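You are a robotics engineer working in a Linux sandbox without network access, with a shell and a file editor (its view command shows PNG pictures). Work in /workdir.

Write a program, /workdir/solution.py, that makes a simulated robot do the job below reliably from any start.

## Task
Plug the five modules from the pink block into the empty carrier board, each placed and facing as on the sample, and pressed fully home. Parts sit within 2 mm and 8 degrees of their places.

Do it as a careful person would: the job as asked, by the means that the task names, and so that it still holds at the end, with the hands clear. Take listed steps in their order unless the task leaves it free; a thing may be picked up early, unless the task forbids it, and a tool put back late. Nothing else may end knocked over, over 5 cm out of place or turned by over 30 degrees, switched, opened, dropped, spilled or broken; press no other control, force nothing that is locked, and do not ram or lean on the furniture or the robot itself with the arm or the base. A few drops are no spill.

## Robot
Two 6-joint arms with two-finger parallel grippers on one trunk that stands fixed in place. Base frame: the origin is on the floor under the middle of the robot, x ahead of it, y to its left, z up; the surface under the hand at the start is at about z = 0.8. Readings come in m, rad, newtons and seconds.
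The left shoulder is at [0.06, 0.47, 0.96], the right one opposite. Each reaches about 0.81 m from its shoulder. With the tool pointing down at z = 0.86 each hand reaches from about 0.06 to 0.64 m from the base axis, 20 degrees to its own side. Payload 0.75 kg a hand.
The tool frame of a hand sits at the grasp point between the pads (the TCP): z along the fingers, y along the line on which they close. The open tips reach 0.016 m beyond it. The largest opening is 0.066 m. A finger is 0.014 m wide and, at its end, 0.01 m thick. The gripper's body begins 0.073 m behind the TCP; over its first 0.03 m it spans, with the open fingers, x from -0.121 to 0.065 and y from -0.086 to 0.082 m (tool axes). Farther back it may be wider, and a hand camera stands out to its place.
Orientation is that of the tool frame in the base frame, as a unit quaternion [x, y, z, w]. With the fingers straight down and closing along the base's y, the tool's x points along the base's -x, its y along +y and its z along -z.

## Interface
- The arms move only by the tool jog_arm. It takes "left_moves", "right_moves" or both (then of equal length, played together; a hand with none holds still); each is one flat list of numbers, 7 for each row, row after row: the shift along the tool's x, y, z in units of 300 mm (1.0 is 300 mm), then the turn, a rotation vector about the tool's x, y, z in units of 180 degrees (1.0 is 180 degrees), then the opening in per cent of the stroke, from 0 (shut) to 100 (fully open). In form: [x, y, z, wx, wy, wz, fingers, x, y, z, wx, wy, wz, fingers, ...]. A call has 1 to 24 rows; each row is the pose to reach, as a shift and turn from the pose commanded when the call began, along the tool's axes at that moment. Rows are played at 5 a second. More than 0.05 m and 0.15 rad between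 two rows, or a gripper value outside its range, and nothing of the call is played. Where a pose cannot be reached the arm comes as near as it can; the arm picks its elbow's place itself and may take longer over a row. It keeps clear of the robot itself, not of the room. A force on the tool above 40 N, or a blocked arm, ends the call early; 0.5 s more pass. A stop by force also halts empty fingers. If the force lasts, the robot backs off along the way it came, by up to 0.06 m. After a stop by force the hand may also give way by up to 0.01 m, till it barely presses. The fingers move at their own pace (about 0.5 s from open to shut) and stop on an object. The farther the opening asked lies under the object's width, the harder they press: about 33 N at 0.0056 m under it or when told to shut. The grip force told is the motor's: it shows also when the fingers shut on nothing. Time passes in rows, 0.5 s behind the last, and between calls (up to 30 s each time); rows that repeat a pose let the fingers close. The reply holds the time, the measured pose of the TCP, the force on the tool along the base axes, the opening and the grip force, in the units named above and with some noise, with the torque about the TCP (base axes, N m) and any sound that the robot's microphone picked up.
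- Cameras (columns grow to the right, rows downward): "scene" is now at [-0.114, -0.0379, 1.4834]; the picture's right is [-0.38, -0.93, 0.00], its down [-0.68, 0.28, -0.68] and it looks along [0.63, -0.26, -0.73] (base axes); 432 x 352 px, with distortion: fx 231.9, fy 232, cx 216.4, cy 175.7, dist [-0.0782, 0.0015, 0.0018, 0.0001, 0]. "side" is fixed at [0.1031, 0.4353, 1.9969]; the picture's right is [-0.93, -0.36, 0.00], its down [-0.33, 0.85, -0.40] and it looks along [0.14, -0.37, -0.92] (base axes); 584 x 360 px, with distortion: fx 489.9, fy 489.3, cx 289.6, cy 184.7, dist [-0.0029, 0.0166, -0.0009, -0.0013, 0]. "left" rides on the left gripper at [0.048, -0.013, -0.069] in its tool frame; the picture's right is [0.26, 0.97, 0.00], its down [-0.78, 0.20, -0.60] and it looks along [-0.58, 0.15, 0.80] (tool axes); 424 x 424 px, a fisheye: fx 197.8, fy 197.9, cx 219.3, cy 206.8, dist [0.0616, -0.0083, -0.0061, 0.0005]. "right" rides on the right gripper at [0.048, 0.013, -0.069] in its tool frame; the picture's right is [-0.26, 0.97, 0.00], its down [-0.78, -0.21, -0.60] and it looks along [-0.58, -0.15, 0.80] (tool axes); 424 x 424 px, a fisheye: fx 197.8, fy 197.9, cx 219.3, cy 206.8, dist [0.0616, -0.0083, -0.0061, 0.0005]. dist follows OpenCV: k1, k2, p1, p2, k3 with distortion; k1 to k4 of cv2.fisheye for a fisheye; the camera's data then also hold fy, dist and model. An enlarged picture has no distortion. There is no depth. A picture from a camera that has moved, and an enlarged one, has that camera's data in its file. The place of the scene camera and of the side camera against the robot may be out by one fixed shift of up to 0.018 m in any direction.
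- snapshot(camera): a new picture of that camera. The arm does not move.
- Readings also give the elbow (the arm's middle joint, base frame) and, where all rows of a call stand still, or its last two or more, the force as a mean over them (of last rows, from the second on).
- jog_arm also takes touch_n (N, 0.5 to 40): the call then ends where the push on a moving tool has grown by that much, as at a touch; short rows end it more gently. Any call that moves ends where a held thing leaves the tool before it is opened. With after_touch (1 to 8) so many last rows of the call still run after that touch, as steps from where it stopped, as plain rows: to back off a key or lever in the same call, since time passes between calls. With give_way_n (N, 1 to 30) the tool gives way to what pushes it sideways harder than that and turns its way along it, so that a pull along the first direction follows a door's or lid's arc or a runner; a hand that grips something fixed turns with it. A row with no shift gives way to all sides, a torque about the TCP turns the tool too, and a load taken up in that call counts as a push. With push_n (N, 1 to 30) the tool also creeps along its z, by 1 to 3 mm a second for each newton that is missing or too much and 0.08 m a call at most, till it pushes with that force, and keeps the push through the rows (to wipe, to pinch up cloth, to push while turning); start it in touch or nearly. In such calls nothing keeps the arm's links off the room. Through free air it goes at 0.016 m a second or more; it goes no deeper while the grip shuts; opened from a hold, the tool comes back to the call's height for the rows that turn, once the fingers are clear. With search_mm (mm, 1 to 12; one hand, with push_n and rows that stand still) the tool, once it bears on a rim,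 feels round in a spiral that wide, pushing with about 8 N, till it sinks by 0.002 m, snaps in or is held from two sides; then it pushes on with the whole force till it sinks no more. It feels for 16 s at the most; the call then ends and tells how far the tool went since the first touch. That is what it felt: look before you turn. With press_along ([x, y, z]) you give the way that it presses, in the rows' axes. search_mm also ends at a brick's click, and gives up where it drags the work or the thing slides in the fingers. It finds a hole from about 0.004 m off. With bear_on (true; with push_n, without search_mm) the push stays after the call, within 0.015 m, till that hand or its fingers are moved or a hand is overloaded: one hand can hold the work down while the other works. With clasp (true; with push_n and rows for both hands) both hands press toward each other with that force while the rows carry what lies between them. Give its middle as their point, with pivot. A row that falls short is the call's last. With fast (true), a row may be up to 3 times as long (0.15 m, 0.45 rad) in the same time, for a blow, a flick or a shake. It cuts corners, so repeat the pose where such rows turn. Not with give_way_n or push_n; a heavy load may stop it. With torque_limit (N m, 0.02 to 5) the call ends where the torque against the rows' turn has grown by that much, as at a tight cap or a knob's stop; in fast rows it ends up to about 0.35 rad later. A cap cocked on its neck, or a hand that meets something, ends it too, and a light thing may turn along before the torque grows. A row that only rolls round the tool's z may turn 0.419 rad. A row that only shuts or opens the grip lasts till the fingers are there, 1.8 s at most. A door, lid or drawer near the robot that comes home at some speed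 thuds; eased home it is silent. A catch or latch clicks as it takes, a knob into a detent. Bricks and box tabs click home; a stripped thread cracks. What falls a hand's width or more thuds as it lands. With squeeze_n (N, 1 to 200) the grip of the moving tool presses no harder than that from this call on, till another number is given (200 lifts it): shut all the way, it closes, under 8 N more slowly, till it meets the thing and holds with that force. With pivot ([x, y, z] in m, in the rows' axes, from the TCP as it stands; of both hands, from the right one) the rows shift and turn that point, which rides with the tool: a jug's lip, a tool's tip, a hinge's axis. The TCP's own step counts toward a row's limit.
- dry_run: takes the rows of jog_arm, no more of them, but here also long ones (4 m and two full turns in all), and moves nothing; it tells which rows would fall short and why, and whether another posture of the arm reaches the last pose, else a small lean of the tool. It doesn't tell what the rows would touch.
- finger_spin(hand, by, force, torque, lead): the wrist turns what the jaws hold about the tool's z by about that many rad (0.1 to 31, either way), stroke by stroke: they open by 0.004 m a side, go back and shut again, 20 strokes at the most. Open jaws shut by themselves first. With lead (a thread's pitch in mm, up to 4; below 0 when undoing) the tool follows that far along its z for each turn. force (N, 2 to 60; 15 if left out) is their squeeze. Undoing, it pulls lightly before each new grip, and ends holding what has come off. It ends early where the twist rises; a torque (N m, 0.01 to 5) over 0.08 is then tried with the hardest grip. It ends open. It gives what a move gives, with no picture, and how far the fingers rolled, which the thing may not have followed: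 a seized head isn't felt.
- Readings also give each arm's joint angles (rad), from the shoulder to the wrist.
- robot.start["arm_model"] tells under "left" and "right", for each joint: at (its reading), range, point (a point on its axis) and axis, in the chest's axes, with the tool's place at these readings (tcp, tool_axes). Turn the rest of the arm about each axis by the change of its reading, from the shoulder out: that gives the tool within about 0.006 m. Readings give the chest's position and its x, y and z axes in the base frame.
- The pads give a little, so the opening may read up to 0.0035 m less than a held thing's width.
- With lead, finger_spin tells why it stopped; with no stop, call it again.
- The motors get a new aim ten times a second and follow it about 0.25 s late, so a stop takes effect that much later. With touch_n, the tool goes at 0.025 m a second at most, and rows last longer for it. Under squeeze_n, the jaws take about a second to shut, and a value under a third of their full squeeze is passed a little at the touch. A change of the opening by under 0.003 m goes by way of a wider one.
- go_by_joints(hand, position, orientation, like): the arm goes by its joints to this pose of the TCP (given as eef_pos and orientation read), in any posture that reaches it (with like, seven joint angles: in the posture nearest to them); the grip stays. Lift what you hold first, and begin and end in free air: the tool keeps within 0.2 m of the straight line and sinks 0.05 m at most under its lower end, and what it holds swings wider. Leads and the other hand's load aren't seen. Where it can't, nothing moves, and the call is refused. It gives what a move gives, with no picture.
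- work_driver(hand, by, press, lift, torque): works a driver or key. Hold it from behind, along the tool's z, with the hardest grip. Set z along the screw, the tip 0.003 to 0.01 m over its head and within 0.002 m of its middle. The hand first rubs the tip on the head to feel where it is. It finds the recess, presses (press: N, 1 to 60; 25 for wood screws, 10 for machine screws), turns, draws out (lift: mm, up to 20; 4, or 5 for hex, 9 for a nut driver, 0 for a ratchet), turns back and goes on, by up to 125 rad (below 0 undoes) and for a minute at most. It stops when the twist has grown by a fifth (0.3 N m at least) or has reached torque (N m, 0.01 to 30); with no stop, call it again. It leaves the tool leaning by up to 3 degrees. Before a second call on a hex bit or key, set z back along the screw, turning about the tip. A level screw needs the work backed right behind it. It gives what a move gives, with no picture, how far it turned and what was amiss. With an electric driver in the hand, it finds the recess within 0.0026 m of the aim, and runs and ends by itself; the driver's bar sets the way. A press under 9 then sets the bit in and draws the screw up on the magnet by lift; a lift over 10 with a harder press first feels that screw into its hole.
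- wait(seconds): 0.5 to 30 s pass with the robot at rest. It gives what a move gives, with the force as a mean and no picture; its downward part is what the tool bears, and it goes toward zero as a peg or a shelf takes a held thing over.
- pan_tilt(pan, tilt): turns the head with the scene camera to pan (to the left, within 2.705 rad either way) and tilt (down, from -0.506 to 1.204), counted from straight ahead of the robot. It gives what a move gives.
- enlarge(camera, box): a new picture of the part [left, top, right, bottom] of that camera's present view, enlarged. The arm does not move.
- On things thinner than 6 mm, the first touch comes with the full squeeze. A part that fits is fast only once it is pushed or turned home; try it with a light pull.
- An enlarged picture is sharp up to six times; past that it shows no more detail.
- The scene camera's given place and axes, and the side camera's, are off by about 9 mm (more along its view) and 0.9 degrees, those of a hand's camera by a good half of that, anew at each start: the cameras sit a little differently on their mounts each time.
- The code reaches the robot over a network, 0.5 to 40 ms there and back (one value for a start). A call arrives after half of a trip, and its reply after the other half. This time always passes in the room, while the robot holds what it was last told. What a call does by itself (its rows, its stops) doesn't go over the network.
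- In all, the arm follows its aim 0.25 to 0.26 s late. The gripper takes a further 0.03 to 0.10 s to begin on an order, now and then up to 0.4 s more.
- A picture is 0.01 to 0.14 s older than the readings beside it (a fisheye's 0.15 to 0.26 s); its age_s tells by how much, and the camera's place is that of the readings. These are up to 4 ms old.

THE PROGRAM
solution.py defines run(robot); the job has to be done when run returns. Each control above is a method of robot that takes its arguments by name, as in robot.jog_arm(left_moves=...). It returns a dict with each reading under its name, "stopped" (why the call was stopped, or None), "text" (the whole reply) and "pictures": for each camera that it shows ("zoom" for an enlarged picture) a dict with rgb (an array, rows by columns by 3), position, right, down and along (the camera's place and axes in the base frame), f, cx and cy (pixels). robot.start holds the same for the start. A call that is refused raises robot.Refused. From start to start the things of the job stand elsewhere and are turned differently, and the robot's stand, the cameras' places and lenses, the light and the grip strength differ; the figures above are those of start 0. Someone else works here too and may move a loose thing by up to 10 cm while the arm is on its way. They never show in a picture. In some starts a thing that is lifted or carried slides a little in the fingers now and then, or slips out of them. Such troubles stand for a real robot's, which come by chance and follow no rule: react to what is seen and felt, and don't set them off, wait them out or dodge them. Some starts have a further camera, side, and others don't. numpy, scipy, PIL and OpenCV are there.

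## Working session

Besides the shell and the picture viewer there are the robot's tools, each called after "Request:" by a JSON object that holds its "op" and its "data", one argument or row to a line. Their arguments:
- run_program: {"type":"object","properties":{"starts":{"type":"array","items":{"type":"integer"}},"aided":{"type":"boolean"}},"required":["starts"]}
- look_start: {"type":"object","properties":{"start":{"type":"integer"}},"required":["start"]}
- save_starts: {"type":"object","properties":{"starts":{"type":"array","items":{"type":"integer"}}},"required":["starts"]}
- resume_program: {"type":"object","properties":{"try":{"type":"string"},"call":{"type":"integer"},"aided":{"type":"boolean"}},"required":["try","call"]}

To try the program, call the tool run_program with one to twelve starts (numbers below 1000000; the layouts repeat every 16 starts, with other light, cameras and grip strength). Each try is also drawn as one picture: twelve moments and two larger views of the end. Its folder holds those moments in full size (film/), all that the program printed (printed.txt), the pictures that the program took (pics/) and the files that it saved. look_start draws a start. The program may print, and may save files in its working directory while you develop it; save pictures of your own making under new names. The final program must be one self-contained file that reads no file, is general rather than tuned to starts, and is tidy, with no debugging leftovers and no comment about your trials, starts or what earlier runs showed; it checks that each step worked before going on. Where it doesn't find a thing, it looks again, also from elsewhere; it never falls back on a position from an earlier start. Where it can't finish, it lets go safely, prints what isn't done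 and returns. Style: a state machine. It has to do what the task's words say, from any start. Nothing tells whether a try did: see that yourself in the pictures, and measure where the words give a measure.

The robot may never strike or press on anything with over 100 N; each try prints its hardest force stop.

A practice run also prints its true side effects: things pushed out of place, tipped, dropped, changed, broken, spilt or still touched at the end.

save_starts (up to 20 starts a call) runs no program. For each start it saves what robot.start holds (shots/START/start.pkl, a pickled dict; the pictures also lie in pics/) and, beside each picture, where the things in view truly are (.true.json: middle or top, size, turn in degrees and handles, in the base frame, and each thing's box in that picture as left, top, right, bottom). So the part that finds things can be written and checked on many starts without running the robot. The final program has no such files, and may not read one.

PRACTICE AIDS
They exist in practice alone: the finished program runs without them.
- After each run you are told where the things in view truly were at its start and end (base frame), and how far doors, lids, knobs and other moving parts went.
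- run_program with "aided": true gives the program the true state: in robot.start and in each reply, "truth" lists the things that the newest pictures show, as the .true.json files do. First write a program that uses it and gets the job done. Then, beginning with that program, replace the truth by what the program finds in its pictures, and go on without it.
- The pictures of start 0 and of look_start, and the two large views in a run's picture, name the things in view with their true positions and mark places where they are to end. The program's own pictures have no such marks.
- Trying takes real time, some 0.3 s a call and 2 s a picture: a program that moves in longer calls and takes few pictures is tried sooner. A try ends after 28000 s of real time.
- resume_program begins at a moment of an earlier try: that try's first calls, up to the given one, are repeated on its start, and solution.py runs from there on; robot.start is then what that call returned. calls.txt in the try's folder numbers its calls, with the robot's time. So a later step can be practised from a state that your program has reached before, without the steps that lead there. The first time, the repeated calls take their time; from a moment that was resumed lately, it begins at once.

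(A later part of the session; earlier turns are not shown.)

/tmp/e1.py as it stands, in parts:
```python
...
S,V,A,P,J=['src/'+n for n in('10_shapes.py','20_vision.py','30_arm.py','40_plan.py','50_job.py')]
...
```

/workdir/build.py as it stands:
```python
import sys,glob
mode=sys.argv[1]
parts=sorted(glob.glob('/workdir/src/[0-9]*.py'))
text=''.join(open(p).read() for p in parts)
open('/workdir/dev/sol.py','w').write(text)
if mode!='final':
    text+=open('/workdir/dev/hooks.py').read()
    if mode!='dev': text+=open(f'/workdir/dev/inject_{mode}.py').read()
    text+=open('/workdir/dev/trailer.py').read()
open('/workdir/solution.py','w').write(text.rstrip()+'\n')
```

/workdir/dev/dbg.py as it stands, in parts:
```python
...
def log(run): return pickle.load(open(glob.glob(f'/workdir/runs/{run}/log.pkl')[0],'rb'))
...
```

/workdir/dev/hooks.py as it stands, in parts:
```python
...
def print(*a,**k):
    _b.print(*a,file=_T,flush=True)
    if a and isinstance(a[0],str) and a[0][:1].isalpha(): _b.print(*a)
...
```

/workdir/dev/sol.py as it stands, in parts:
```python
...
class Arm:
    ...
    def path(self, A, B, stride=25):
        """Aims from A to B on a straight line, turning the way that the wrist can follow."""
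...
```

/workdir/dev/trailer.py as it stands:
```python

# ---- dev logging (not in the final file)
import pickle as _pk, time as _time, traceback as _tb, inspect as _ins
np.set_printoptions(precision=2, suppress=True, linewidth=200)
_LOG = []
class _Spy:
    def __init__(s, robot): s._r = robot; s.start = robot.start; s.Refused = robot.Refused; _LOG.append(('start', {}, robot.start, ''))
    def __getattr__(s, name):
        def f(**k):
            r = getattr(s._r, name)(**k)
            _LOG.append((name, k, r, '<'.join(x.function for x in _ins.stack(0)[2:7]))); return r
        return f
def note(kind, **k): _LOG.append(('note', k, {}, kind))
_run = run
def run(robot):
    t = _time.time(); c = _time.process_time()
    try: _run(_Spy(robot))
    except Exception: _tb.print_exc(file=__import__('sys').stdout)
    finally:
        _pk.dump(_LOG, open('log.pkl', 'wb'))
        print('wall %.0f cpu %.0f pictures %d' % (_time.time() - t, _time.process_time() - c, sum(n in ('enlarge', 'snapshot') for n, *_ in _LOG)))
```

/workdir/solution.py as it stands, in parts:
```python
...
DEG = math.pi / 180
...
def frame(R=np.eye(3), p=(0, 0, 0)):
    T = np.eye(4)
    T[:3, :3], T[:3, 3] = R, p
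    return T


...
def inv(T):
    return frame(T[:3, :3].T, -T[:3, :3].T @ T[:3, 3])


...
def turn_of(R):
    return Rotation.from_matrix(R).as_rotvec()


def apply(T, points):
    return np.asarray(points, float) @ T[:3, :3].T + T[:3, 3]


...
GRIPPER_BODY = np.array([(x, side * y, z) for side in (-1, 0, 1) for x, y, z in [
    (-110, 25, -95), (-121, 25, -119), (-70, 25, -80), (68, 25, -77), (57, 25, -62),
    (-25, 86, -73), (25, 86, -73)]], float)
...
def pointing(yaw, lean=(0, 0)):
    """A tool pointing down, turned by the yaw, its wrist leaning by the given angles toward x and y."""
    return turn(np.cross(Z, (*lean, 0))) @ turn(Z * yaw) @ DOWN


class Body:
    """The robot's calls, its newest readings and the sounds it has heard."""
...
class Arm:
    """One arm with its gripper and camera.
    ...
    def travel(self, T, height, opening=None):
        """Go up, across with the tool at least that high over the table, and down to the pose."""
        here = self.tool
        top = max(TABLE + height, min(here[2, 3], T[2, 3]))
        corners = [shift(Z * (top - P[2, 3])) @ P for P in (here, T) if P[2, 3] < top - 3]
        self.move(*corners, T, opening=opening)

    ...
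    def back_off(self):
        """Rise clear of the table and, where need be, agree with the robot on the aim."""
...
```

```bash
cd /workdir/dev; python3 - <<'E'
from dbg import *
L=[x for x in log('032_start67') if x[0]!='note']
print(L[212][2]['text'])
for i in list(range(192,262)):
    n,k,r,t=L[i]
    if 'right_eef_pos' not in r:print(i,n);continue
    mv=np.array(k.get('right_moves',[0]*7)).reshape(-1,7)
    print(i,n[:4],len(mv),(mv[-1,:6]*(300,300,300,180,180,180)).round(1),np.array(r['right_eef_pos'])*1000,np.array(r['right_joint angles']),np.array(r['right_force']),r.get('stopped') or '',t.split('<')[1:3])
E
```

```text
t: 304.7
left_eef_pos: [0.3281, 0.4441, 1.0439]
left_orientation: [-0.005, 1.0, 0.01, -0.005]
left_force: [-0.1, -0.5, -0.1]
left_ft_torque: [0.0, 0.0, 0.02]
left_finger_gap: 0.0659
left_grasp_force: 0.0
left_joint angles: [0.11, -0.284, 0.0, 1.927, -0.017, 1.513, 0.12]
left_elbow: [0.0331, 0.4718, 1.263]
right_eef_pos: [0.3373, -0.1339, 0.8435]
right_orientation: [0.929, 0.028, 0.37, -0.005]
right_force: [-0.4, -2.3, 5.5]
right_ft_torque: [-0.01, 0.03, -0.07]
right_finger_gap: 0.0314
right_grasp_force: 8.4
right_joint angles: [1.169, 0.374, 0.0, 2.065, -1.196, 0.731, -1.086]
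right_elbow: [0.1251, -0.316, 1.2162]
right hand out of reach, approached as far as the arm can: row 1 (row 1: the arm would meet the robot's body; short by 0.004 m and 0.0 rad)
right joints allow a turn about the tool's z of: [4.014, -1.92]
chest position: [-0.0001, -0.0, 0.9601]
chest axes: [[1.0, 0.0, 0.0], [0.0, 1.0, 0.0], [0.0, 0.0, 1.0]]
head pan, tilt: [0.119, 0.935]
192 jog_ 24 [   0.5   52.1    3.     4.1    3.  -136.5] [406.5 -46.7 902. ] [0.88 0.7  0.   1.03 0.01 1.35 0.03] [-12.6 -14.   -1. ]  ['move', 'travel']
193 jog_ 24 [ -30.   -29.6   55.5   -3.8    0.1 -131.2] [455.8 -40.8 851.8] [ 0.81  0.97  0.    0.7   0.04  1.46 -2.33] [5.9 5.7 5.9]  ['move', 'travel']
194 enlarge
195 jog_ 5 [-2.4 -0.6 -0.9 -1.4  6.1 -0.3] [452.2 -40.3 845.5] [ 0.85  0.92  0.    0.83 -0.07  1.34 -2.28] [9.6 9.4 3.8]  ['move', 'lower']
196 jog_ 1 [0.9 0.6 9.  0.5 0.5 0.3] [452.  -40.6 835.4] [ 0.85  0.92  0.    0.86 -0.07  1.3  -2.27] [ 9.3 11.4  1.8]  ['steer', 'g']
197 jog_ 2 [-1.5  2.1 14.1 -0.5 -0.5 -0. ] [451.6 -41.1 827.6] [ 0.85  0.92  0.    0.88 -0.07  1.28 -2.27] [-6.9 -6.5  2.7]  ['steer', 'g']
198 jog_ 1 [ 1.3 -0.1  1.5  0.1  0.1  0.1] [451.3 -41.9 824. ] [ 0.85  0.93  0.    0.88 -0.07  1.28 -2.27] [-17.6 -19.5   1.4]  ['steer', 'g']
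199 jog_ 1 [ 1.3 -0.4  1.8  0.2  0.2  0. ] [453.2 -42.2 822.6] [ 0.85  0.93  0.    0.88 -0.07  1.27 -2.28] [-17.2 -19.9   1.4]  ['steer', 'g']
200 jog_ 1 [ 0.1 -0.6  0.2  0.1  0.1 -0. ] [453.8 -42.  822.7] [ 0.85  0.93  0.    0.87 -0.07  1.27 -2.28] [-14.2 -16.2   1.9]  ['steer', 'g']
201 jog_ 1 [-0.2 -0.6 -0.   0.1  0.1 -0. ] [454.  -41.9 822.7] [ 0.85  0.93  0.    0.87 -0.07  1.27 -2.28] [-11.5 -12.9   2.7]  ['steer', 'g']
202 jog_ 1 [-1.  -0.3  5.2  0.1  0.  -0. ] [455.8 -39.8 821.5] [ 0.85  0.93  0.    0.87 -0.07  1.25 -2.28] [0.7 2.2 4.3]  ['steer', 'g']
203 jog_ 1 [-1.2  0.4  1.6 -0.2 -0.2  0. ] [456.1 -39.3 820.5] [ 0.85  0.94  0.    0.88 -0.07  1.25 -2.28] [3.4 3.3 6.1]  ['steer', 'g']
204 jog_ 1 [-1.2  0.6  0.6 -0.2 -0.2  0. ] [455.1 -40.2 818.7] [ 0.85  0.94  0.    0.88 -0.07  1.25 -2.28] [-0.2 -1.8  2. ]  ['steer', 'g']
205 jog_ 1 [ 4.3 -2.1 -9.5  0.8  0.8 -0. ] [454.7 -40.7 818.6] [ 0.85  0.94  0.    0.88 -0.07  1.25 -2.28] [ -8.7 -10.8  -1. ]  ['grip', 'grasp']
206 jog_ 3 [0. 0. 0. 0. 0. 0.] [455.2 -40.2 819.7] [ 0.85  0.94  0.    0.87 -0.07  1.25 -2.28] [1.4 0.2 0.8]  ['grip', 'grasp']
207 jog_ 1 [ 0.2 -0.  -1.  -0.1 -0.  -0. ] [455.1 -40.2 819.7] [ 0.85  0.94  0.    0.87 -0.07  1.25 -2.28] [-3.  -4.   0.7]  ['grip', 'carry']
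208 jog_ 3 [0. 0. 0. 0. 0. 0.] [455.5 -40.  821.1] [ 0.85  0.94  0.    0.87 -0.07  1.26 -2.28] [-15.8 -16.6   0.1]  ['grip', 'carry']
209 jog_ 11 [-115.1   94.3  -30.7   -0.3   34.    -3.5] [ 342.6 -131.8  847.2] [ 1.14  0.36  0.    2.04 -1.1   0.7  -1.19] [0.2 3.3 5.3]  ['move', 'travel']
210 enlarge
211 jog_ 4 [-1.3  1.  -1.8 -0.5  3.1 -0.7] [ 338.1 -133.4  848.3] [ 1.17  0.36  0.    2.06 -1.19  0.73 -1.09] [-0.3 -0.4  4. ]  ['move', 'lower']
212 jog_ 1 [-5.2 -2.7  3.4  0.1  0.2 -0.5] [ 337.3 -133.9  843.5] [ 1.17  0.37  0.    2.06 -1.2   0.73 -1.09] [-0.4 -2.3  5.5]  ['steer', 'g']
213 jog_ 1 [-5.  -1.7  3.8  0.1  0.  -0.1] [ 337.4 -133.4  843.7] [ 1.17  0.37  0.    2.06 -1.2   0.73 -1.08] [1.2 0.  3.9]  ['steer', 'g']
214 jog_ 1 [-1.1 -0.8 -0.2 -0.1 -0.  -0.1] [ 337.3 -133.5  843.6] [ 1.17  0.37  0.    2.06 -1.2   0.73 -1.08] [ 0.  -0.5  5.1]  ['steer', 'g']
215 jog_ 1 [-1.9 -1.3  0.8  0.1  0.  -0. ] [ 337.2 -133.5  843.4] [ 1.17  0.38  0.    2.07 -1.2   0.73 -1.08] [-0.1 -0.2  3.7]  ['steer', 'g']
216 jog_ 1 [-1.8 -1.2  0.8  0.1  0.   0. ] [ 336.6 -133.3  842.6] [ 1.17  0.38  0.    2.07 -1.2   0.73 -1.08] [-1.3 -3.9  4.3]  ['steer', 'g']
217 jog_ 1 [-4.6 -1.   4.1  0.1 -0.   0.1] [ 336.5 -133.3  842.5] [ 1.17  0.38  0.    2.07 -1.2   0.73 -1.08] [-0.8 -4.1  4.8]  ['steer', 'g']
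218 jog_ 1 [-0.7 -0.5  0.3 -0.1 -0.   0.1] [ 336.5 -133.2  842.4] [ 1.17  0.38  0.    2.07 -1.2   0.73 -1.08] [-1.3 -4.   4.4]  ['steer', 'g']
219 jog_ 1 [-1.5 -0.9  1.2  0.1  0.   0.1] [ 336.4 -133.2  842.3] [ 1.17  0.38  0.    2.06 -1.2   0.73 -1.08] [-0.4 -4.1  4.8]  ['steer', 'g']
220 jog_ 1 [-1.5 -0.8  1.2  0.1  0.   0.1] [ 336.4 -133.2  842.3] [ 1.17  0.38  0.    2.06 -1.2   0.73 -1.08] [-1.1 -4.3  4.4]  ['steer', 'g']
221 jog_ 1 [ 0.1 -0.9 -0.2  0.1  0.   0.1] [ 336.4 -133.1  842.2] [ 1.17  0.38  0.    2.06 -1.2   0.73 -1.08] [-1.5 -3.8  2.9]  ['steer', 'g']
222 jog_ 1 [-0.3 -1.1  0.2  0.1  0.1  0.2] [ 336.3 -133.1  842.1] [ 1.17  0.38  0.    2.06 -1.2   0.73 -1.08] [-2.6 -5.2  4.1]  ['steer', 'g']
223 jog_ 1 [-0.5 -1.1  0.3  0.1  0.1  0.1] [ 336.5 -133.1  842.2] [ 1.17  0.38  0.    2.06 -1.2   0.73 -1.08] [-1.5 -6.6  3.4]  ['steer', 'g']
224 jog_ 1 [-0.5 -1.1  0.1  0.1  0.1  0.1] [ 336.5 -133.1  842.2] [ 1.17  0.38  0.    2.06 -1.2   0.73 -1.08] [-1.7 -4.6  5.1]  ['steer', 'g']
225 jog_ 1 [-0.5 -1.1  0.1  0.1  0.1  0.1] [ 336.5 -133.   842.1] [ 1.17  0.38  0.    2.06 -1.2   0.73 -1.08] [-1.4 -4.9  3.7]  ['steer', 'g']
226 jog_ 1 [-0.6 -1.1  0.1  0.1  0.1  0.1] [ 336.5 -133.   842.1] [ 1.17  0.38  0.    2.06 -1.2   0.73 -1.08] [-1.9 -4.4  4.2]  ['steer', 'g']
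227 jog_ 1 [-2.1 -0.9  1.5  0.2  0.1  0.1] [ 336.5 -132.9  842.1] [ 1.17  0.38  0.    2.06 -1.2   0.73 -1.08] [-2.1 -5.   3.6]  ['steer', 'g']
228 jog_ 1 [-1.7 -0.7  1.1  0.1  0.   0.1] [ 336.5 -132.9  842. ] [ 1.17  0.38  0.    2.06 -1.2   0.73 -1.08] [-1.9 -4.5  4. ]  ['steer', 'g']
229 jog_ 1 [-1.7 -0.7  1.1  0.1  0.   0.1] [ 336.4 -132.8  842. ] [ 1.17  0.38  0.    2.06 -1.2   0.73 -1.08] [-1.7 -4.9  4.5]  ['steer', 'g']
230 jog_ 1 [-1.7 -0.6  1.1  0.1  0.   0.1] [ 336.4 -132.8  841.9] [ 1.17  0.38  0.    2.06 -1.2   0.73 -1.08] [-1.3 -4.6  3.7]  ['steer', 'g']
231 jog_ 2 [ 35.6  15.1 -23.2  -1.   -0.6  -0.4] [ 343.  -147.6  867.8] [ 1.14  0.3   0.    2.06 -1.08  0.76 -1.27] [ 0.1  0.5 -8.8]  ['grip', 'open_wide']
232 jog_ 3 [0. 0. 0. 0. 0. 0.] [ 344.  -149.1  869.8] [ 1.14  0.29  0.    2.06 -1.07  0.77 -1.28] [ 1.   4.2 -7.2]  ['grip', 'open_wide']
233 jog_ 4 [ 69.   15.5 -56.   -1.2  -0.    0.2] [ 356.5 -156.8  956.5] [ 1.1   0.12  0.    1.96 -0.87  0.92 -1.62] [-1.2 -0.5 -9.1]  ['move', 'release']
234 enlarge
235 wait 1 [0 0 0 0 0 0] [ 357.  -156.4  957.4] [ 1.1   0.12  0.    1.95 -0.87  0.92 -1.62] [ 0.2  1.4 -7.3]  ['g', 'run']
236 jog_ 24 [ 39.8 246.2 -74.5 -39.9 -13.6 133. ] [ 347.  -400.8 1055.6] [ 0.31 -0.29  0.    1.91 -0.11  1.41 -0.46] [-0.6  0.2 -9.1]  ['move', 'travel']
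237 jog_ 8 [ 50.3 -48.6 -14.6  -4.    9.3  42.2] [ 339.  -468.8 1080.1] [ 0.04 -0.26  0.    1.78 -0.05  1.62  0.  ] [-11.1   0.2  -8.8]  ['move', 'travel']
238 enlarge
239 enlarge
240 jog_ 15 [ 14.2 192.6 166.9  -2.8 -12.5 -16.3] [ 322.9 -286.1  907.8] [ 0.68 -0.1   0.    2.24 -0.15  0.82  0.45] [2.1 1.  7.2]  ['move', 'travel']
241 enlarge
242 jog_ 4 [  4.5  -2.9 -23.3   1.4   3.3  -0.8] [ 311.6 -296.5  926.1] [ 0.68 -0.14  0.    2.2  -0.14  0.97  0.42] [-8.3 -8.  -0.6]  ['move', 'lower']
243 jog_ 3 [-10.5  24.5   8.2  -3.8  -5.2   0.5] [ 319.3 -266.3  922.1] [ 0.72 -0.12  0.    2.21 -0.12  0.83  0.47] [1.  1.1 6.7]  ['steer', 'g']
244 jog_ 1 [ 4.  -1.7  6.1  0.3  0.3 -0.1] [ 316.9 -267.1  915. ] [ 0.72 -0.11  0.    2.23 -0.13  0.8   0.48] [1.8 0.4 6.9]  ['steer', 'g']
245 jog_ 1 [ 3.1 -1.5  7.6  0.2  0.2 -0.1] [ 316.9 -268.5  907.5] [ 0.72 -0.1   0.    2.24 -0.13  0.78  0.48] [1.9 1.1 7.4]  ['steer', 'g']
246 jog_ 1 [ 3.1 -0.9  7.7  0.1  0.2  0.1] [ 316.  -268.6  899.7] [ 0.72 -0.08  0.    2.25 -0.14  0.76  0.49] [1.8 1.3 7.8]  ['steer', 'g']
247 jog_ 1 [ 2.8 -1.   8.   0.1  0.1  0. ] [ 314.4 -270.1  891.7] [ 0.72 -0.07  0.    2.27 -0.14  0.73  0.49] [0.7 2.4 7.7]  ['steer', 'g']
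248 jog_ 1 [ 2.2 -0.5  8.8  0.1  0.2  0.1] [ 315.5 -270.4  883.1] [ 0.72 -0.04  0.    2.28 -0.14  0.7   0.49] [1.5 2.3 6.6]  ['steer', 'g']
249 jog_ 1 [ 3.1  0.4  8.3 -0.1 -0.  -0. ] [ 314.1 -271.4  874.4] [ 0.72 -0.03  0.    2.3  -0.14  0.67  0.5 ] [2.1 1.3 7.5]  ['steer', 'g']
250 jog_ 1 [ 2.6  0.8  8.9 -0.1  0.  -0.1] [ 313.9 -271.2  865.7] [ 0.72 -0.01  0.    2.31 -0.15  0.64  0.51] [2.7 0.5 6.9]  ['steer', 'g']
251 jog_ 1 [ 2.6  0.6  8.9 -0.1  0.  -0.1] [ 314.1 -270.8  856.5] [ 0.72  0.02  0.    2.32 -0.15  0.61  0.51] [1.5 1.4 7.1]  ['steer', 'g']
252 jog_ 1 [ 2.9  0.7  8.7 -0.2 -0.1  0. ] [ 313.5 -270.7  846.7] [ 0.72  0.04  0.    2.33 -0.16  0.57  0.52] [1.4 0.5 7.6]  ['steer', 'g']
253 jog_ 1 [ 2.6  0.6  9.2 -0.2 -0.   0. ] [ 312.2 -270.8  835.8] [ 0.72  0.07  0.    2.35 -0.17  0.52  0.53] [3.1 2.  6.8]  ['steer', 'g']
254 jog_ 1 [-0.5  0.9  4.9 -0.1 -0.1  0. ] [ 313.2 -269.7  831. ] [ 0.72  0.09  0.    2.35 -0.18  0.5   0.55] [2.5 0.9 6. ]  ['steer', 'g']
255 jog_ 1 [-1.4  0.4  1.7  0.  -0.1 -0. ] [ 312.6 -269.5  828.3] [ 0.72  0.1   0.    2.35 -0.18  0.49  0.55] [-2.  -2.2  6.2]  ['steer', 'g']
256 jog_ 1 [-1.7 -0.1  1.9 -0.1 -0.2 -0.1] [ 313.2 -269.   826.3] [ 0.72  0.1   0.    2.35 -0.18  0.48  0.54] [-5.4 -3.2  5. ]  ['steer', 'g']
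257 jog_ 1 [-1.3  0.2  1.6  0.  -0.2  0.2] [ 313.4 -268.6  824.2] [ 0.72  0.11  0.    2.35 -0.18  0.48  0.55] [-4.8 -3.1  4.1]  ['steer', 'g']
258 jog_ 1 [-1.1  0.1  1.4 -0.  -0.2  0.1] [ 315.9 -268.2  823.8] [ 0.72  0.11  0.    2.35 -0.19  0.47  0.55] [-3.7 -3.   5. ]  ['steer', 'g']
259 jog_ 1 [-0.4  0.3  0.6  0.1 -0.   0. ] [ 316.4 -268.8  823. ] [ 0.72  0.12  0.    2.35 -0.2   0.47  0.56] [-6.1 -7.6  3.1]  ['steer', 'g']
260 jog_ 1 [ 0.5  0.5  2.2 -0.   0.  -0.1] [ 315.8 -268.7  820.7] [ 0.72  0.12  0.    2.35 -0.21  0.46  0.57] [-6.  -6.6  4. ]  ['steer', 'g']
261 jog_ 2 [ 16.9 -28.4 -30.3   3.3   5.2  -0.1] [ 302.2 -298.6  838.5] [ 0.68  0.04  0.    2.36 -0.17  0.64  0.49] [ 7.9  8.8 -7. ]  ['grip', 'grasp']
```

```bash
cd /workdir/dev; cat > /tmp/i.py <<'E'
import sys; sys.path[:0]=['/workdir','/workdir/dev']
from dbg import *
import re,collections
keys=collections.Counter();kinds=collections.Counter()
for f in sorted(glob.glob('/workdir/runs/0*/log.pkl')):
    run=f.split('/')[-2]
    try:L=[x for x in log(run) if x[0]!='note']
    except Exception as e: print(run,e);continue
    out=[]
    for i,(n,k,r,t) in enumerate(L):
        keys.update(r.keys())
        for l in r.get('text','').split('\n'):
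            kinds[re.sub(r'[-\d.]+','#',l.split(':')[0])[:70]]+=1
            if 'out of reach' in l or 'short' in l: out.append((i,t.split('<')[1:4],l[l.find('row'):][:150]))
    if out:
        print(run,len(out),[o[0] for o in out][:30]);print('    ',out[0])
    del L
print(keys);print(kinds)
E
python3 /tmp/i.py
```

```text
Traceback (most recent call last):
  File "/tmp/i.py", line 10, in <module>
    for i,(n,k,r,t) in enumerate(L):
          ^^^^^^^^^
ValueError: too many values to unpack (expected 4)
```

```bash
cd /workdir/dev; sed -i 's/for i,(n,k,r,t) in enumerate(L):/if len(L[0])!=4 or run<"010":continue\n    for i,(n,k,r,t) in enumerate(L):/' /tmp/i.py; python3 /tmp/i.py
```

```text
032_start67 4 [212, 213, 217, 227]
     (212, ['steer', 'g', 'lower'], "row 1 (row 1: the arm would meet the robot's body; short by 0.004 m and 0.0 rad)")
Counter({'stopped': 23820, 'text': 23820, 'truth': 23820, 'pictures': 23820, 't': 20016, 'left_eef_pos': 20016, 'left_orientation': 20016, 'left_force': 20016, 'left_ft_torque': 20016, 'left_finger_gap': 20016, 'left_grasp_force': 20016, 'left_joint angles': 20016, 'left_elbow': 20016, 'right_eef_pos': 20016, 'right_orientation': 20016, 'right_force': 20016, 'right_ft_torque': 20016, 'right_finger_gap': 20016, 'right_grasp_force': 20016, 'right_joint angles': 20016, 'right_elbow': 20016, 'chest position': 20016, 'chest axes': 20016, 'head pan, tilt': 20016, "left joints allow a turn about the tool's z of": 10279, "right joints allow a turn about the tool's z of": 9231, 'left_mean force': 1942, 'right_mean force': 1942, 'heard': 300, '1.62 times; it has an f, cx and cy of its own': 99, 'arm_model': 65, 'taken': 64, '1.61 times; it has an f, cx and cy of its own': 58, '1.55 times; it has an f, cx and cy of its own': 55, '2.27 times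; it has an f, cx and cy of its own': 54, '1.57 times; it has an f, cx and cy of its own': 54, '1.63 times; it has an f, cx and cy of its own': 53, '1.58 times; it has an f, cx and cy of its own': 52, '2.26 times; it has an f, cx and cy of its own': 51, '1.51 times; it has an f, cx and cy of its own': 48, '1.59 times; it has an f, cx and cy of its own': 48, '1.56 times; it has an f, cx and cy of its own': 47, '1.98 times; it has an f, cx and cy of its own': 46, '1.53 times; it has an f, cx and cy of its own': 46, '1.96 times; it has an f, cx and cy of its own': 43, '2.25 times; it has an f, cx and cy of its own': 40, '1.49 times; it has an f, cx and cy of its own': 39, '1.54 times; it has an f, cx and cy of its own': 39, '1.50 times; it has an f, cx and cy of its own': 39, '1.60 times; it has an f, cx and cy of its own': 38, '1.64 times; it has an f, cx and cy of its own': 36, '1.97 times; it has an f, cx and cy of its own': 35, '1.48 times; it has an f, cx and cy of its own': 35, '1.66 times; it has an f, cx and cy of its own': 34, '1.95 times; it has an f, cx and cy of its own': 32, '1.94 times; it has an f, cx and cy of its own': 32, '1.47 times; it has an f, cx and cy of its own': 32, '1.52 times; it has an f, cx and cy of its own': 30, '1.42 times; it has an f, cx and cy of its own': 30, '1.65 times; it has an f, cx and cy of its own': 30, '1.40 times; it has an f, cx and cy of its own': 28, '1.46 times; it has an f, cx and cy of its own': 27, '1.67 times; it has an f, cx and cy of its own': 27, '1.43 times; it has an f, cx and cy of its own': 26, '1.45 times; it has an f, cx and cy of its own': 26, '1.44 times; it has an f, cx and cy of its own': 25, '1.68 times; it has an f, cx and cy of its own': 25, '2.28 times; it has an f, cx and cy of its own': 24, '1.99 times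; it has an f, cx and cy of its own': 24, '1.74 times; it has an f, cx and cy of its own': 24, '1.39 times; it has an f, cx and cy of its own': 24, '1.84 times; it has an f, cx and cy of its own': 23, '1.69 times; it has an f, cx and cy of its own': 23, '1.72 times; it has an f, cx and cy of its own': 23, '1.71 times; it has an f, cx and cy of its own': 21, '1.93 times; it has an f, cx and cy of its own': 20, '1.70 times; it has an f, cx and cy of its own': 20, '1.83 times; it has an f, cx and cy of its own': 20, '2.12 times; it has an f, cx and cy of its own': 19, '1.73 times; it has an f, cx and cy of its own': 19, '2.11 times; it has an f, cx and cy of its own': 19, '1.37 times; it has an f, cx and cy of its own': 18, '2.45 times; it has an f, cx and cy of its own': 18, '1.33 times; it has an f, cx and cy of its own': 17, '2.34 times; it has an f, cx and cy of its own': 17, '2.30 times; it has an f, cx and cy of its own': 17, '1.77 times; it has an f, cx and cy of its own': 17, '2.44 times; it has an f, cx and cy of its own': 17, '2.16 times; it has an f, cx and cy of its own': 17, '2.67 times; it has an f, cx and cy of its own': 17, '1.85 times; it has an f, cx and cy of its own': 16, '2.09 times; it has an f, cx and cy of its own': 16, '2.14 times; it has an f, cx and cy of its own': 16, '2.29 times; it has an f, cx and cy of its own': 16, '2.36 times; it has an f, cx and cy of its own': 16, '2.37 times; it has an f, cx and cy of its own': 16, '2.39 times; it has an f, cx and cy of its own': 16, '2.75 times; it has an f, cx and cy of its own': 16, '2.17 times; it has an f, cx and cy of its own': 15, '1.80 times; it has an f, cx and cy of its own': 15, '2.35 times; it has an f, cx and cy of its own': 15, '2.58 times; it has an f, cx and cy of its own': 15, '1.92 times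; it has an f, cx and cy of its own': 15, '3.22 times; it has an f, cx and cy of its own': 15, '1.38 times; it has an f, cx and cy of its own': 14, '1.76 times; it has an f, cx and cy of its own': 14, '1.32 times; it has an f, cx and cy of its own': 14, '1.75 times; it has an f, cx and cy of its own': 14, '1.81 times; it has an f, cx and cy of its own': 14, '2.61 times; it has an f, cx and cy of its own': 14, '3.64 times; it has an f, cx and cy of its own': 14, '2.15 times; it has an f, cx and cy of its own': 13, '2.38 times; it has an f, cx and cy of its own': 13, '2.19 times; it has an f, cx and cy of its own': 13, '2.47 times; it has an f, cx and cy of its own': 13, '2.46 times; it has an f, cx and cy of its own': 13, '2.40 times; it has an f, cx and cy of its own': 12, '2.33 times; it has an f, cx and cy of its own': 12, '1.41 times; it has an f, cx and cy of its own': 12, '1.89 times; it has an f, cx and cy of its own': 12, '1.86 times; it has an f, cx and cy of its own': 12, '2.10 times; it has an f, cx and cy of its own': 12, '2.41 times; it has an f, cx and cy of its own': 12, '2.54 times; it has an f, cx and cy of its own': 12, '2.23 times; it has an f, cx and cy of its own': 12, '3.77 times; it has an f, cx and cy of its own': 12, '1.36 times; it has an f, cx and cy of its own': 11, '2.24 times; it has an f, cx and cy of its own': 11, '1.78 times; it has an f, cx and cy of its own': 11, '2.22 times; it has an f, cx and cy of its own': 11, '0.72 times; it has an f, cx and cy of its own': 11, '2.08 times; it has an f, cx and cy of its own': 11, '2.00 times; it has an f, cx and cy of its own': 11, '2.42 times; it has an f, cx and cy of its own': 11, '2.50 times; it has an f, cx and cy of its own': 11, '2.60 times; it has an f, cx and cy of its own': 11, '2.62 times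; it has an f, cx and cy of its own': 11, '4.16 times; it has an f, cx and cy of its own': 11, '4.39 times; it has an f, cx and cy of its own': 11, '2.57 times; it has an f, cx and cy of its own': 10, '2.56 times; it has an f, cx and cy of its own': 10, '1.34 times; it has an f, cx and cy of its own': 10, '2.13 times; it has an f, cx and cy of its own': 10, '2.49 times; it has an f, cx and cy of its own': 10, '1.35 times; it has an f, cx and cy of its own': 10, '2.21 times; it has an f, cx and cy of its own': 10, '2.71 times; it has an f, cx and cy of its own': 10, '2.52 times; it has an f, cx and cy of its own': 10, '2.07 times; it has an f, cx and cy of its own': 10, '4.81 times; it has an f, cx and cy of its own': 10, '2.59 times; it has an f, cx and cy of its own': 10, '2.81 times; it has an f, cx and cy of its own': 10, '3.67 times; it has an f, cx and cy of its own': 10, '1.90 times; it has an f, cx and cy of its own': 9, '2.20 times; it has an f, cx and cy of its own': 9, '4.48 times; it has an f, cx and cy of its own': 9, '1.87 times; it has an f, cx and cy of its own': 9, '1.82 times; it has an f, cx and cy of its own': 9, '2.31 times; it has an f, cx and cy of its own': 9, '4.68 times; it has an f, cx and cy of its own': 9, '2.03 times; it has an f, cx and cy of its own': 9, '3.94 times; it has an f, cx and cy of its own': 9, '1.79 times; it has an f, cx and cy of its own': 9, '5.35 times; it has an f, cx and cy of its own': 9, '2.55 times; it has an f, cx and cy of its own': 9, '2.32 times; it has an f, cx and cy of its own': 9, '2.06 times; it has an f, cx and cy of its own': 8, '2.70 times; it has an f, cx and cy of its own': 8, '1.91 times; it has an f, cx and cy of its own': 8, '4.40 times; it has an f, cx and cy of its own': 8, '2.65 times; it has an f, cx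 and cy of its own': 8, '2.74 times; it has an f, cx and cy of its own': 8, '4.32 times; it has an f, cx and cy of its own': 8, '2.66 times; it has an f, cx and cy of its own': 8, '1.88 times; it has an f, cx and cy of its own': 8, '3.16 times; it has an f, cx and cy of its own': 8, '1.28 times; it has an f, cx and cy of its own': 8, '1.13 times; it has an f, cx and cy of its own': 8, '4.02 times; it has an f, cx and cy of its own': 7, '4.51 times; it has an f, cx and cy of its own': 7, '4.34 times; it has an f, cx and cy of its own': 7, '4.19 times; it has an f, cx and cy of its own': 7, '4.77 times; it has an f, cx and cy of its own': 7, '2.48 times; it has an f, cx and cy of its own': 7, '2.91 times; it has an f, cx and cy of its own': 7, '2.53 times; it has an f, cx and cy of its own': 7, '3.99 times; it has an f, cx and cy of its own': 7, '2.01 times; it has an f, cx and cy of its own': 7, '2.02 times; it has an f, cx and cy of its own': 7, '2.51 times; it has an f, cx and cy of its own': 7, '2.04 times; it has an f, cx and cy of its own': 7, '6.20 times; it has an f, cx and cy of its own': 7, '3.52 times; it has an f, cx and cy of its own': 7, '5.26 times; it has an f, cx and cy of its own': 7, '4.30 times; it has an f, cx and cy of its own': 7, '3.09 times; it has an f, cx and cy of its own': 7, '3.33 times; it has an f, cx and cy of its own': 7, '3.90 times; it has an f, cx and cy of its own': 6, '0.73 times; it has an f, cx and cy of its own': 6, '2.99 times; it has an f, cx and cy of its own': 6, '1.29 times; it has an f, cx and cy of its own': 6, '5.57 times; it has an f, cx and cy of its own': 6, '3.36 times; it has an f, cx and cy of its own': 6, '3.56 times; it has an f, cx and cy of its own': 6, '2.43 times; it has an f, cx and cy of its own': 6, '3.08 times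; it has an f, cx and cy of its own': 6, '3.58 times; it has an f, cx and cy of its own': 6, '4.87 times; it has an f, cx and cy of its own': 6, '2.18 times; it has an f, cx and cy of its own': 6, '4.88 times; it has an f, cx and cy of its own': 6, '3.78 times; it has an f, cx and cy of its own': 6, '3.76 times; it has an f, cx and cy of its own': 6, '4.74 times; it has an f, cx and cy of its own': 6, '5.12 times; it has an f, cx and cy of its own': 5, '5.80 times; it has an f, cx and cy of its own': 5, '4.46 times; it has an f, cx and cy of its own': 5, '3.23 times; it has an f, cx and cy of its own': 5, '4.37 times; it has an f, cx and cy of its own': 5, '4.36 times; it has an f, cx and cy of its own': 5, '5.62 times; it has an f, cx and cy of its own': 5, '5.44 times; it has an f, cx and cy of its own': 5, '2.68 times; it has an f, cx and cy of its own': 5, '2.82 times; it has an f, cx and cy of its own': 5, '4.12 times; it has an f, cx and cy of its own': 5, '2.05 times; it has an f, cx and cy of its own': 5, '2.95 times; it has an f, cx and cy of its own': 5, '4.17 times; it has an f, cx and cy of its own': 5, '4.83 times; it has an f, cx and cy of its own': 5, '2.63 times; it has an f, cx and cy of its own': 5, '4.41 times; it has an f, cx and cy of its own': 5, '1.12 times; it has an f, cx and cy of its own': 5, '4.13 times; it has an f, cx and cy of its own': 5, '2.86 times; it has an f, cx and cy of its own': 5, '3.71 times; it has an f, cx and cy of its own': 5, '4.01 times; it has an f, cx and cy of its own': 4, '4.25 times; it has an f, cx and cy of its own': 4, '4.03 times; it has an f, cx and cy of its own': 4, '4.07 times; it has an f, cx and cy of its own': 4, '3.32 times; it has an f, cx and cy of its own': 4, '4.50 times; it has an f, cx and cy of its own':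 4, '4.98 times; it has an f, cx and cy of its own': 4, '4.62 times; it has an f, cx and cy of its own': 4, '5.68 times; it has an f, cx and cy of its own': 4, '5.61 times; it has an f, cx and cy of its own': 4, '4.75 times; it has an f, cx and cy of its own': 4, '5.58 times; it has an f, cx and cy of its own': 4, '3.17 times; it has an f, cx and cy of its own': 4, '1.22 times; it has an f, cx and cy of its own': 4, '2.76 times; it has an f, cx and cy of its own': 4, '3.19 times; it has an f, cx and cy of its own': 4, '4.61 times; it has an f, cx and cy of its own': 4, '5.16 times; it has an f, cx and cy of its own': 4, '5.78 times; it has an f, cx and cy of its own': 4, '4.57 times; it has an f, cx and cy of its own': 4, '1.30 times; it has an f, cx and cy of its own': 4, '3.60 times; it has an f, cx and cy of its own': 4, '2.83 times; it has an f, cx and cy of its own': 4, '6.09 times; it has an f, cx and cy of its own': 4, '2.84 times; it has an f, cx and cy of its own': 4, '4.67 times; it has an f, cx and cy of its own': 4, '6.10 times; it has an f, cx and cy of its own': 4, '3.98 times; it has an f, cx and cy of its own': 4, '2.64 times; it has an f, cx and cy of its own': 4, '2.78 times; it has an f, cx and cy of its own': 4, '2.94 times; it has an f, cx and cy of its own': 4, '3.86 times; it has an f, cx and cy of its own': 4, '4.82 times; it has an f, cx and cy of its own': 4, '4.11 times; it has an f, cx and cy of its own': 4, '3.73 times; it has an f, cx and cy of its own': 4, '3.41 times; it has an f, cx and cy of its own': 4, 'right hand out of reach, approached as far as the arm can': 4, '5.28 times; it has an f, cx and cy of its own': 3, '5.31 times; it has an f, cx and cy of its own': 3, '4.55 times; it has an f, cx and cy of its own': 3, '5.71 times; it has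 an f, cx and cy of its own': 3, '4.95 times; it has an f, cx and cy of its own': 3, '4.44 times; it has an f, cx and cy of its own': 3, '5.67 times; it has an f, cx and cy of its own': 3, '3.25 times; it has an f, cx and cy of its own': 3, '4.33 times; it has an f, cx and cy of its own': 3, '1.08 times; it has an f, cx and cy of its own': 3, '5.43 times; it has an f, cx and cy of its own': 3, '5.10 times; it has an f, cx and cy of its own': 3, '4.04 times; it has an f, cx and cy of its own': 3, '3.69 times; it has an f, cx and cy of its own': 3, '5.42 times; it has an f, cx and cy of its own': 3, '3.03 times; it has an f, cx and cy of its own': 3, '5.83 times; it has an f, cx and cy of its own': 3, '3.40 times; it has an f, cx and cy of its own': 3, '2.72 times; it has an f, cx and cy of its own': 3, '6.13 times; it has an f, cx and cy of its own': 3, '4.71 times; it has an f, cx and cy of its own': 3, '2.92 times; it has an f, cx and cy of its own': 3, '4.96 times; it has an f, cx and cy of its own': 3, '3.59 times; it has an f, cx and cy of its own': 3, '4.86 times; it has an f, cx and cy of its own': 3, '4.90 times; it has an f, cx and cy of its own': 3, '5.04 times; it has an f, cx and cy of its own': 3, '3.85 times; it has an f, cx and cy of its own': 3, '1.19 times; it has an f, cx and cy of its own': 3, '2.88 times; it has an f, cx and cy of its own': 3, '6.12 times; it has an f, cx and cy of its own': 3, '3.44 times; it has an f, cx and cy of its own': 3, '5.21 times; it has an f, cx and cy of its own': 3, '2.98 times; it has an f, cx and cy of its own': 3, '4.14 times; it has an f, cx and cy of its own': 3, '3.10 times; it has an f, cx and cy of its own': 3, '4.28 times; it has an f, cx and cy of its own': 3, '5.87 times; it has an f, cx and cy of its own': 3,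 '4.80 times; it has an f, cx and cy of its own': 3, '5.18 times; it has an f, cx and cy of its own': 3, '5.13 times; it has an f, cx and cy of its own': 3, '5.90 times; it has an f, cx and cy of its own': 3, '6.01 times; it has an f, cx and cy of its own': 3, '4.76 times; it has an f, cx and cy of its own': 3, '5.27 times; it has an f, cx and cy of its own': 3, '2.77 times; it has an f, cx and cy of its own': 3, '2.97 times; it has an f, cx and cy of its own': 3, '3.95 times; it has an f, cx and cy of its own': 2, '4.43 times; it has an f, cx and cy of its own': 2, '1.07 times; it has an f, cx and cy of its own': 2, '5.60 times; it has an f, cx and cy of its own': 2, '1.26 times; it has an f, cx and cy of its own': 2, '4.64 times; it has an f, cx and cy of its own': 2, '4.47 times; it has an f, cx and cy of its own': 2, '0.76 times; it has an f, cx and cy of its own': 2, '3.14 times; it has an f, cx and cy of its own': 2, '1.14 times; it has an f, cx and cy of its own': 2, '4.24 times; it has an f, cx and cy of its own': 2, '3.92 times; it has an f, cx and cy of its own': 2, '4.69 times; it has an f, cx and cy of its own': 2, '5.29 times; it has an f, cx and cy of its own': 2, '4.22 times; it has an f, cx and cy of its own': 2, '4.56 times; it has an f, cx and cy of its own': 2, '3.04 times; it has an f, cx and cy of its own': 2, '5.97 times; it has an f, cx and cy of its own': 2, '2.96 times; it has an f, cx and cy of its own': 2, '3.11 times; it has an f, cx and cy of its own': 2, '4.54 times; it has an f, cx and cy of its own': 2, '6.08 times; it has an f, cx and cy of its own': 2, '2.89 times; it has an f, cx and cy of its own': 2, '2.87 times; it has an f, cx and cy of its own': 2, '5.39 times; it has an f, cx and cy of its own': 2, '6.15 times; it has an f, cx and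 cy of its own': 2, '3.54 times; it has an f, cx and cy of its own': 2, '1.31 times; it has an f, cx and cy of its own': 2, '5.03 times; it has an f, cx and cy of its own': 2, '2.85 times; it has an f, cx and cy of its own': 2, '5.54 times; it has an f, cx and cy of its own': 2, '5.69 times; it has an f, cx and cy of its own': 2, '3.06 times; it has an f, cx and cy of its own': 2, '4.65 times; it has an f, cx and cy of its own': 2, '3.96 times; it has an f, cx and cy of its own': 2, '5.23 times; it has an f, cx and cy of its own': 2, '5.55 times; it has an f, cx and cy of its own': 2, '5.70 times; it has an f, cx and cy of its own': 2, '2.79 times; it has an f, cx and cy of its own': 2, '2.80 times; it has an f, cx and cy of its own': 2, '5.15 times; it has an f, cx and cy of its own': 2, '0.71 times; it has an f, cx and cy of its own': 2, '2.69 times; it has an f, cx and cy of its own': 2, '5.11 times; it has an f, cx and cy of its own': 2, '5.77 times; it has an f, cx and cy of its own': 2, '4.91 times; it has an f, cx and cy of its own': 2, '5.19 times; it has an f, cx and cy of its own': 2, '4.73 times; it has an f, cx and cy of its own': 2, '6.04 times; it has an f, cx and cy of its own': 2, '3.55 times; it has an f, cx and cy of its own': 2, '3.89 times; it has an f, cx and cy of its own': 2, '1.15 times; it has an f, cx and cy of its own': 2, '4.78 times; it has an f, cx and cy of its own': 2, '3.45 times; it has an f, cx and cy of its own': 2, '6.14 times; it has an f, cx and cy of its own': 2, '5.93 times; it has an f, cx and cy of its own': 2, '6.46 times; it has an f, cx and cy of its own': 2, '4.08 times; it has an f, cx and cy of its own': 2, '5.25 times; it has an f, cx and cy of its own': 1, '4.09 times; it has an f, cx and cy of its own': 1, '5.49 times;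 it has an f, cx and cy of its own': 1, '5.88 times; it has an f, cx and cy of its own': 1, '3.65 times; it has an f, cx and cy of its own': 1, '3.49 times; it has an f, cx and cy of its own': 1, '5.02 times; it has an f, cx and cy of its own': 1, '0.74 times; it has an f, cx and cy of its own': 1, '3.20 times; it has an f, cx and cy of its own': 1, '5.59 times; it has an f, cx and cy of its own': 1, '4.31 times; it has an f, cx and cy of its own': 1, '4.21 times; it has an f, cx and cy of its own': 1, '1.10 times; it has an f, cx and cy of its own': 1, '1.24 times; it has an f, cx and cy of its own': 1, '1.21 times; it has an f, cx and cy of its own': 1, '5.07 times; it has an f, cx and cy of its own': 1, '4.05 times; it has an f, cx and cy of its own': 1, '4.23 times; it has an f, cx and cy of its own': 1, '5.99 times; it has an f, cx and cy of its own': 1, '3.37 times; it has an f, cx and cy of its own': 1, '3.07 times; it has an f, cx and cy of its own': 1, '4.60 times; it has an f, cx and cy of its own': 1, '3.01 times; it has an f, cx and cy of its own': 1, '5.17 times; it has an f, cx and cy of its own': 1, '5.08 times; it has an f, cx and cy of its own': 1, '5.20 times; it has an f, cx and cy of its own': 1, '3.12 times; it has an f, cx and cy of its own': 1, '5.79 times; it has an f, cx and cy of its own': 1, '3.35 times; it has an f, cx and cy of its own': 1, '6.26 times; it has an f, cx and cy of its own': 1, '6.17 times; it has an f, cx and cy of its own': 1, '5.24 times; it has an f, cx and cy of its own': 1, '3.15 times; it has an f, cx and cy of its own': 1, '4.59 times; it has an f, cx and cy of its own': 1, '4.18 times; it has an f, cx and cy of its own': 1, '6.21 times; it has an f, cx and cy of its own': 1, '6.32 times; it has an f, cx and cy of its own':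 1, '6.37 times; it has an f, cx and cy of its own': 1, '0.75 times; it has an f, cx and cy of its own': 1, '4.99 times; it has an f, cx and cy of its own': 1, '6.05 times; it has an f, cx and cy of its own': 1, '5.98 times; it has an f, cx and cy of its own': 1, '6.35 times; it has an f, cx and cy of its own': 1, '6.06 times; it has an f, cx and cy of its own': 1, '6.31 times; it has an f, cx and cy of its own': 1, '3.42 times; it has an f, cx and cy of its own': 1, '3.26 times; it has an f, cx and cy of its own': 1, '5.22 times; it has an f, cx and cy of its own': 1, '4.15 times; it has an f, cx and cy of its own': 1, '1.23 times; it has an f, cx and cy of its own': 1, '5.30 times; it has an f, cx and cy of its own': 1, '4.49 times; it has an f, cx and cy of its own': 1, '5.66 times; it has an f, cx and cy of its own': 1, '5.89 times; it has an f, cx and cy of its own': 1, '5.81 times; it has an f, cx and cy of its own': 1, '3.87 times; it has an f, cx and cy of its own': 1, '6.03 times; it has an f, cx and cy of its own': 1, '5.64 times; it has an f, cx and cy of its own': 1, '3.21 times; it has an f, cx and cy of its own': 1, '4.38 times; it has an f, cx and cy of its own': 1, '6.07 times; it has an f, cx and cy of its own': 1, '3.02 times; it has an f, cx and cy of its own': 1, '3.51 times; it has an f, cx and cy of its own': 1, '4.66 times; it has an f, cx and cy of its own': 1, '3.47 times; it has an f, cx and cy of its own': 1, '5.06 times; it has an f, cx and cy of its own': 1, '5.47 times; it has an f, cx and cy of its own': 1, '4.27 times; it has an f, cx and cy of its own': 1, '4.79 times; it has an f, cx and cy of its own': 1, '4.89 times; it has an f, cx and cy of its own': 1, '3.81 times; it has an f, cx and cy of its own': 1, 'stopped in row 11 (left hand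)': 1, '1.11 times; it has an f, cx and cy of its own': 1, '6.00 times; it has an f, cx and cy of its own': 1, '5.92 times; it has an f, cx and cy of its own': 1, '6.34 times; it has an f, cx and cy of its own': 1, '2.73 times; it has an f, cx and cy of its own': 1, '3.34 times; it has an f, cx and cy of its own': 1, '4.72 times; it has an f, cx and cy of its own': 1, '5.14 times; it has an f, cx and cy of its own': 1, '4.92 times; it has an f, cx and cy of its own': 1, '4.70 times; it has an f, cx and cy of its own': 1, 'stopped in row 16 (right hand)': 1, '5.46 times; it has an f, cx and cy of its own': 1, '3.91 times; it has an f, cx and cy of its own': 1, '5.76 times; it has an f, cx and cy of its own': 1, '4.84 times; it has an f, cx and cy of its own': 1, '3.66 times; it has an f, cx and cy of its own': 1, '1.27 times; it has an f, cx and cy of its own': 1, '3.88 times; it has an f, cx and cy of its own': 1, '1.17 times; it has an f, cx and cy of its own': 1, '1.05 times; it has an f, cx and cy of its own': 1, '3.28 times; it has an f, cx and cy of its own': 1})
Counter({'t': 20016, 'left_eef_pos': 20016, 'left_orientation': 20016, 'left_force': 20016, 'left_ft_torque': 20016, 'left_finger_gap': 20016, 'left_grasp_force': 20016, 'left_joint angles': 20016, 'left_elbow': 20016, 'right_eef_pos': 20016, 'right_orientation': 20016, 'right_force': 20016, 'right_ft_torque': 20016, 'right_finger_gap': 20016, 'right_grasp_force': 20016, 'right_joint angles': 20016, 'right_elbow': 20016, 'chest position': 20016, 'chest axes': 20016, 'head pan, tilt': 20016, "left joints allow a turn about the tool's z of": 10279, "right joints allow a turn about the tool's z of": 9231, '# times; it has an f, cx and cy of its own': 3740, 'left_mean force': 1942, 'right_mean force': 1942, 'heard':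 300, 'taken': 64, 'right hand out of reach, approached as far as the arm can': 4, 'stopped in row # (left hand)': 1, 'stopped in row # (right hand)': 1})
```

```bash
cd /workdir; python3 build.py final; cat >> solution.py <<'E'


def run(robot):
    body=Body(robot);arm=Arm(body,'right');np.set_printoptions(precision=0,suppress=True,linewidth=200)
    arm.back_off();arm.travel(frame(pointing(0),(400,-200,1000)),150,30)
    def short(*poses):
        rows=[]
        for T in poses:
            step=inv(arm.aim)@T;rows+=[*step[:3,3]/300,*turn_of(step[:3,:3])/math.pi,50]
        r=robot.dry_run(right_moves=[float(v) for v in rows]);return r
    shown=0
    def lowest(R,x,y):
        nonlocal shown
        lo,hi=700,980
        for _ in range(7):
            z=(lo+hi)/2;r=short(frame(R,(x,y,1000)),frame(R,(x,y,z)));bad='short' in r['text'] and 'row 2' in r['text']
            if shown<2 or (bad and shown<4):print(z,r['text'][:400]);shown+=1
            if bad:lo=z;why=r['text']
            else:hi=z
        return hi,(('body' in why) if lo>700 else None)
    for y in(-50,-200):
        print('down',y,[(x,*lowest(pointing(math.pi/2),x,y)) for x in(120,150,170,190,210,230,250,280,320)])
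    for lean in(0,25,43):
        for yaw in(math.pi,math.pi/2,0.0):
            R=pointing(yaw,(-lean*DEG,0));out=[]
            for x in(240,280,320,360,400):
                z,b=lowest(R,x,-134);P=apply(frame(R,(x,-134,z)),GRIPPER_BODY)
                out.append((x,round(z),b,P[P[:,2].argmin()][[0,2]].round().tolist(),round(P[:,0].min())))
            print(lean,round(yaw,1),out)
E
```

```text
(no output)
```

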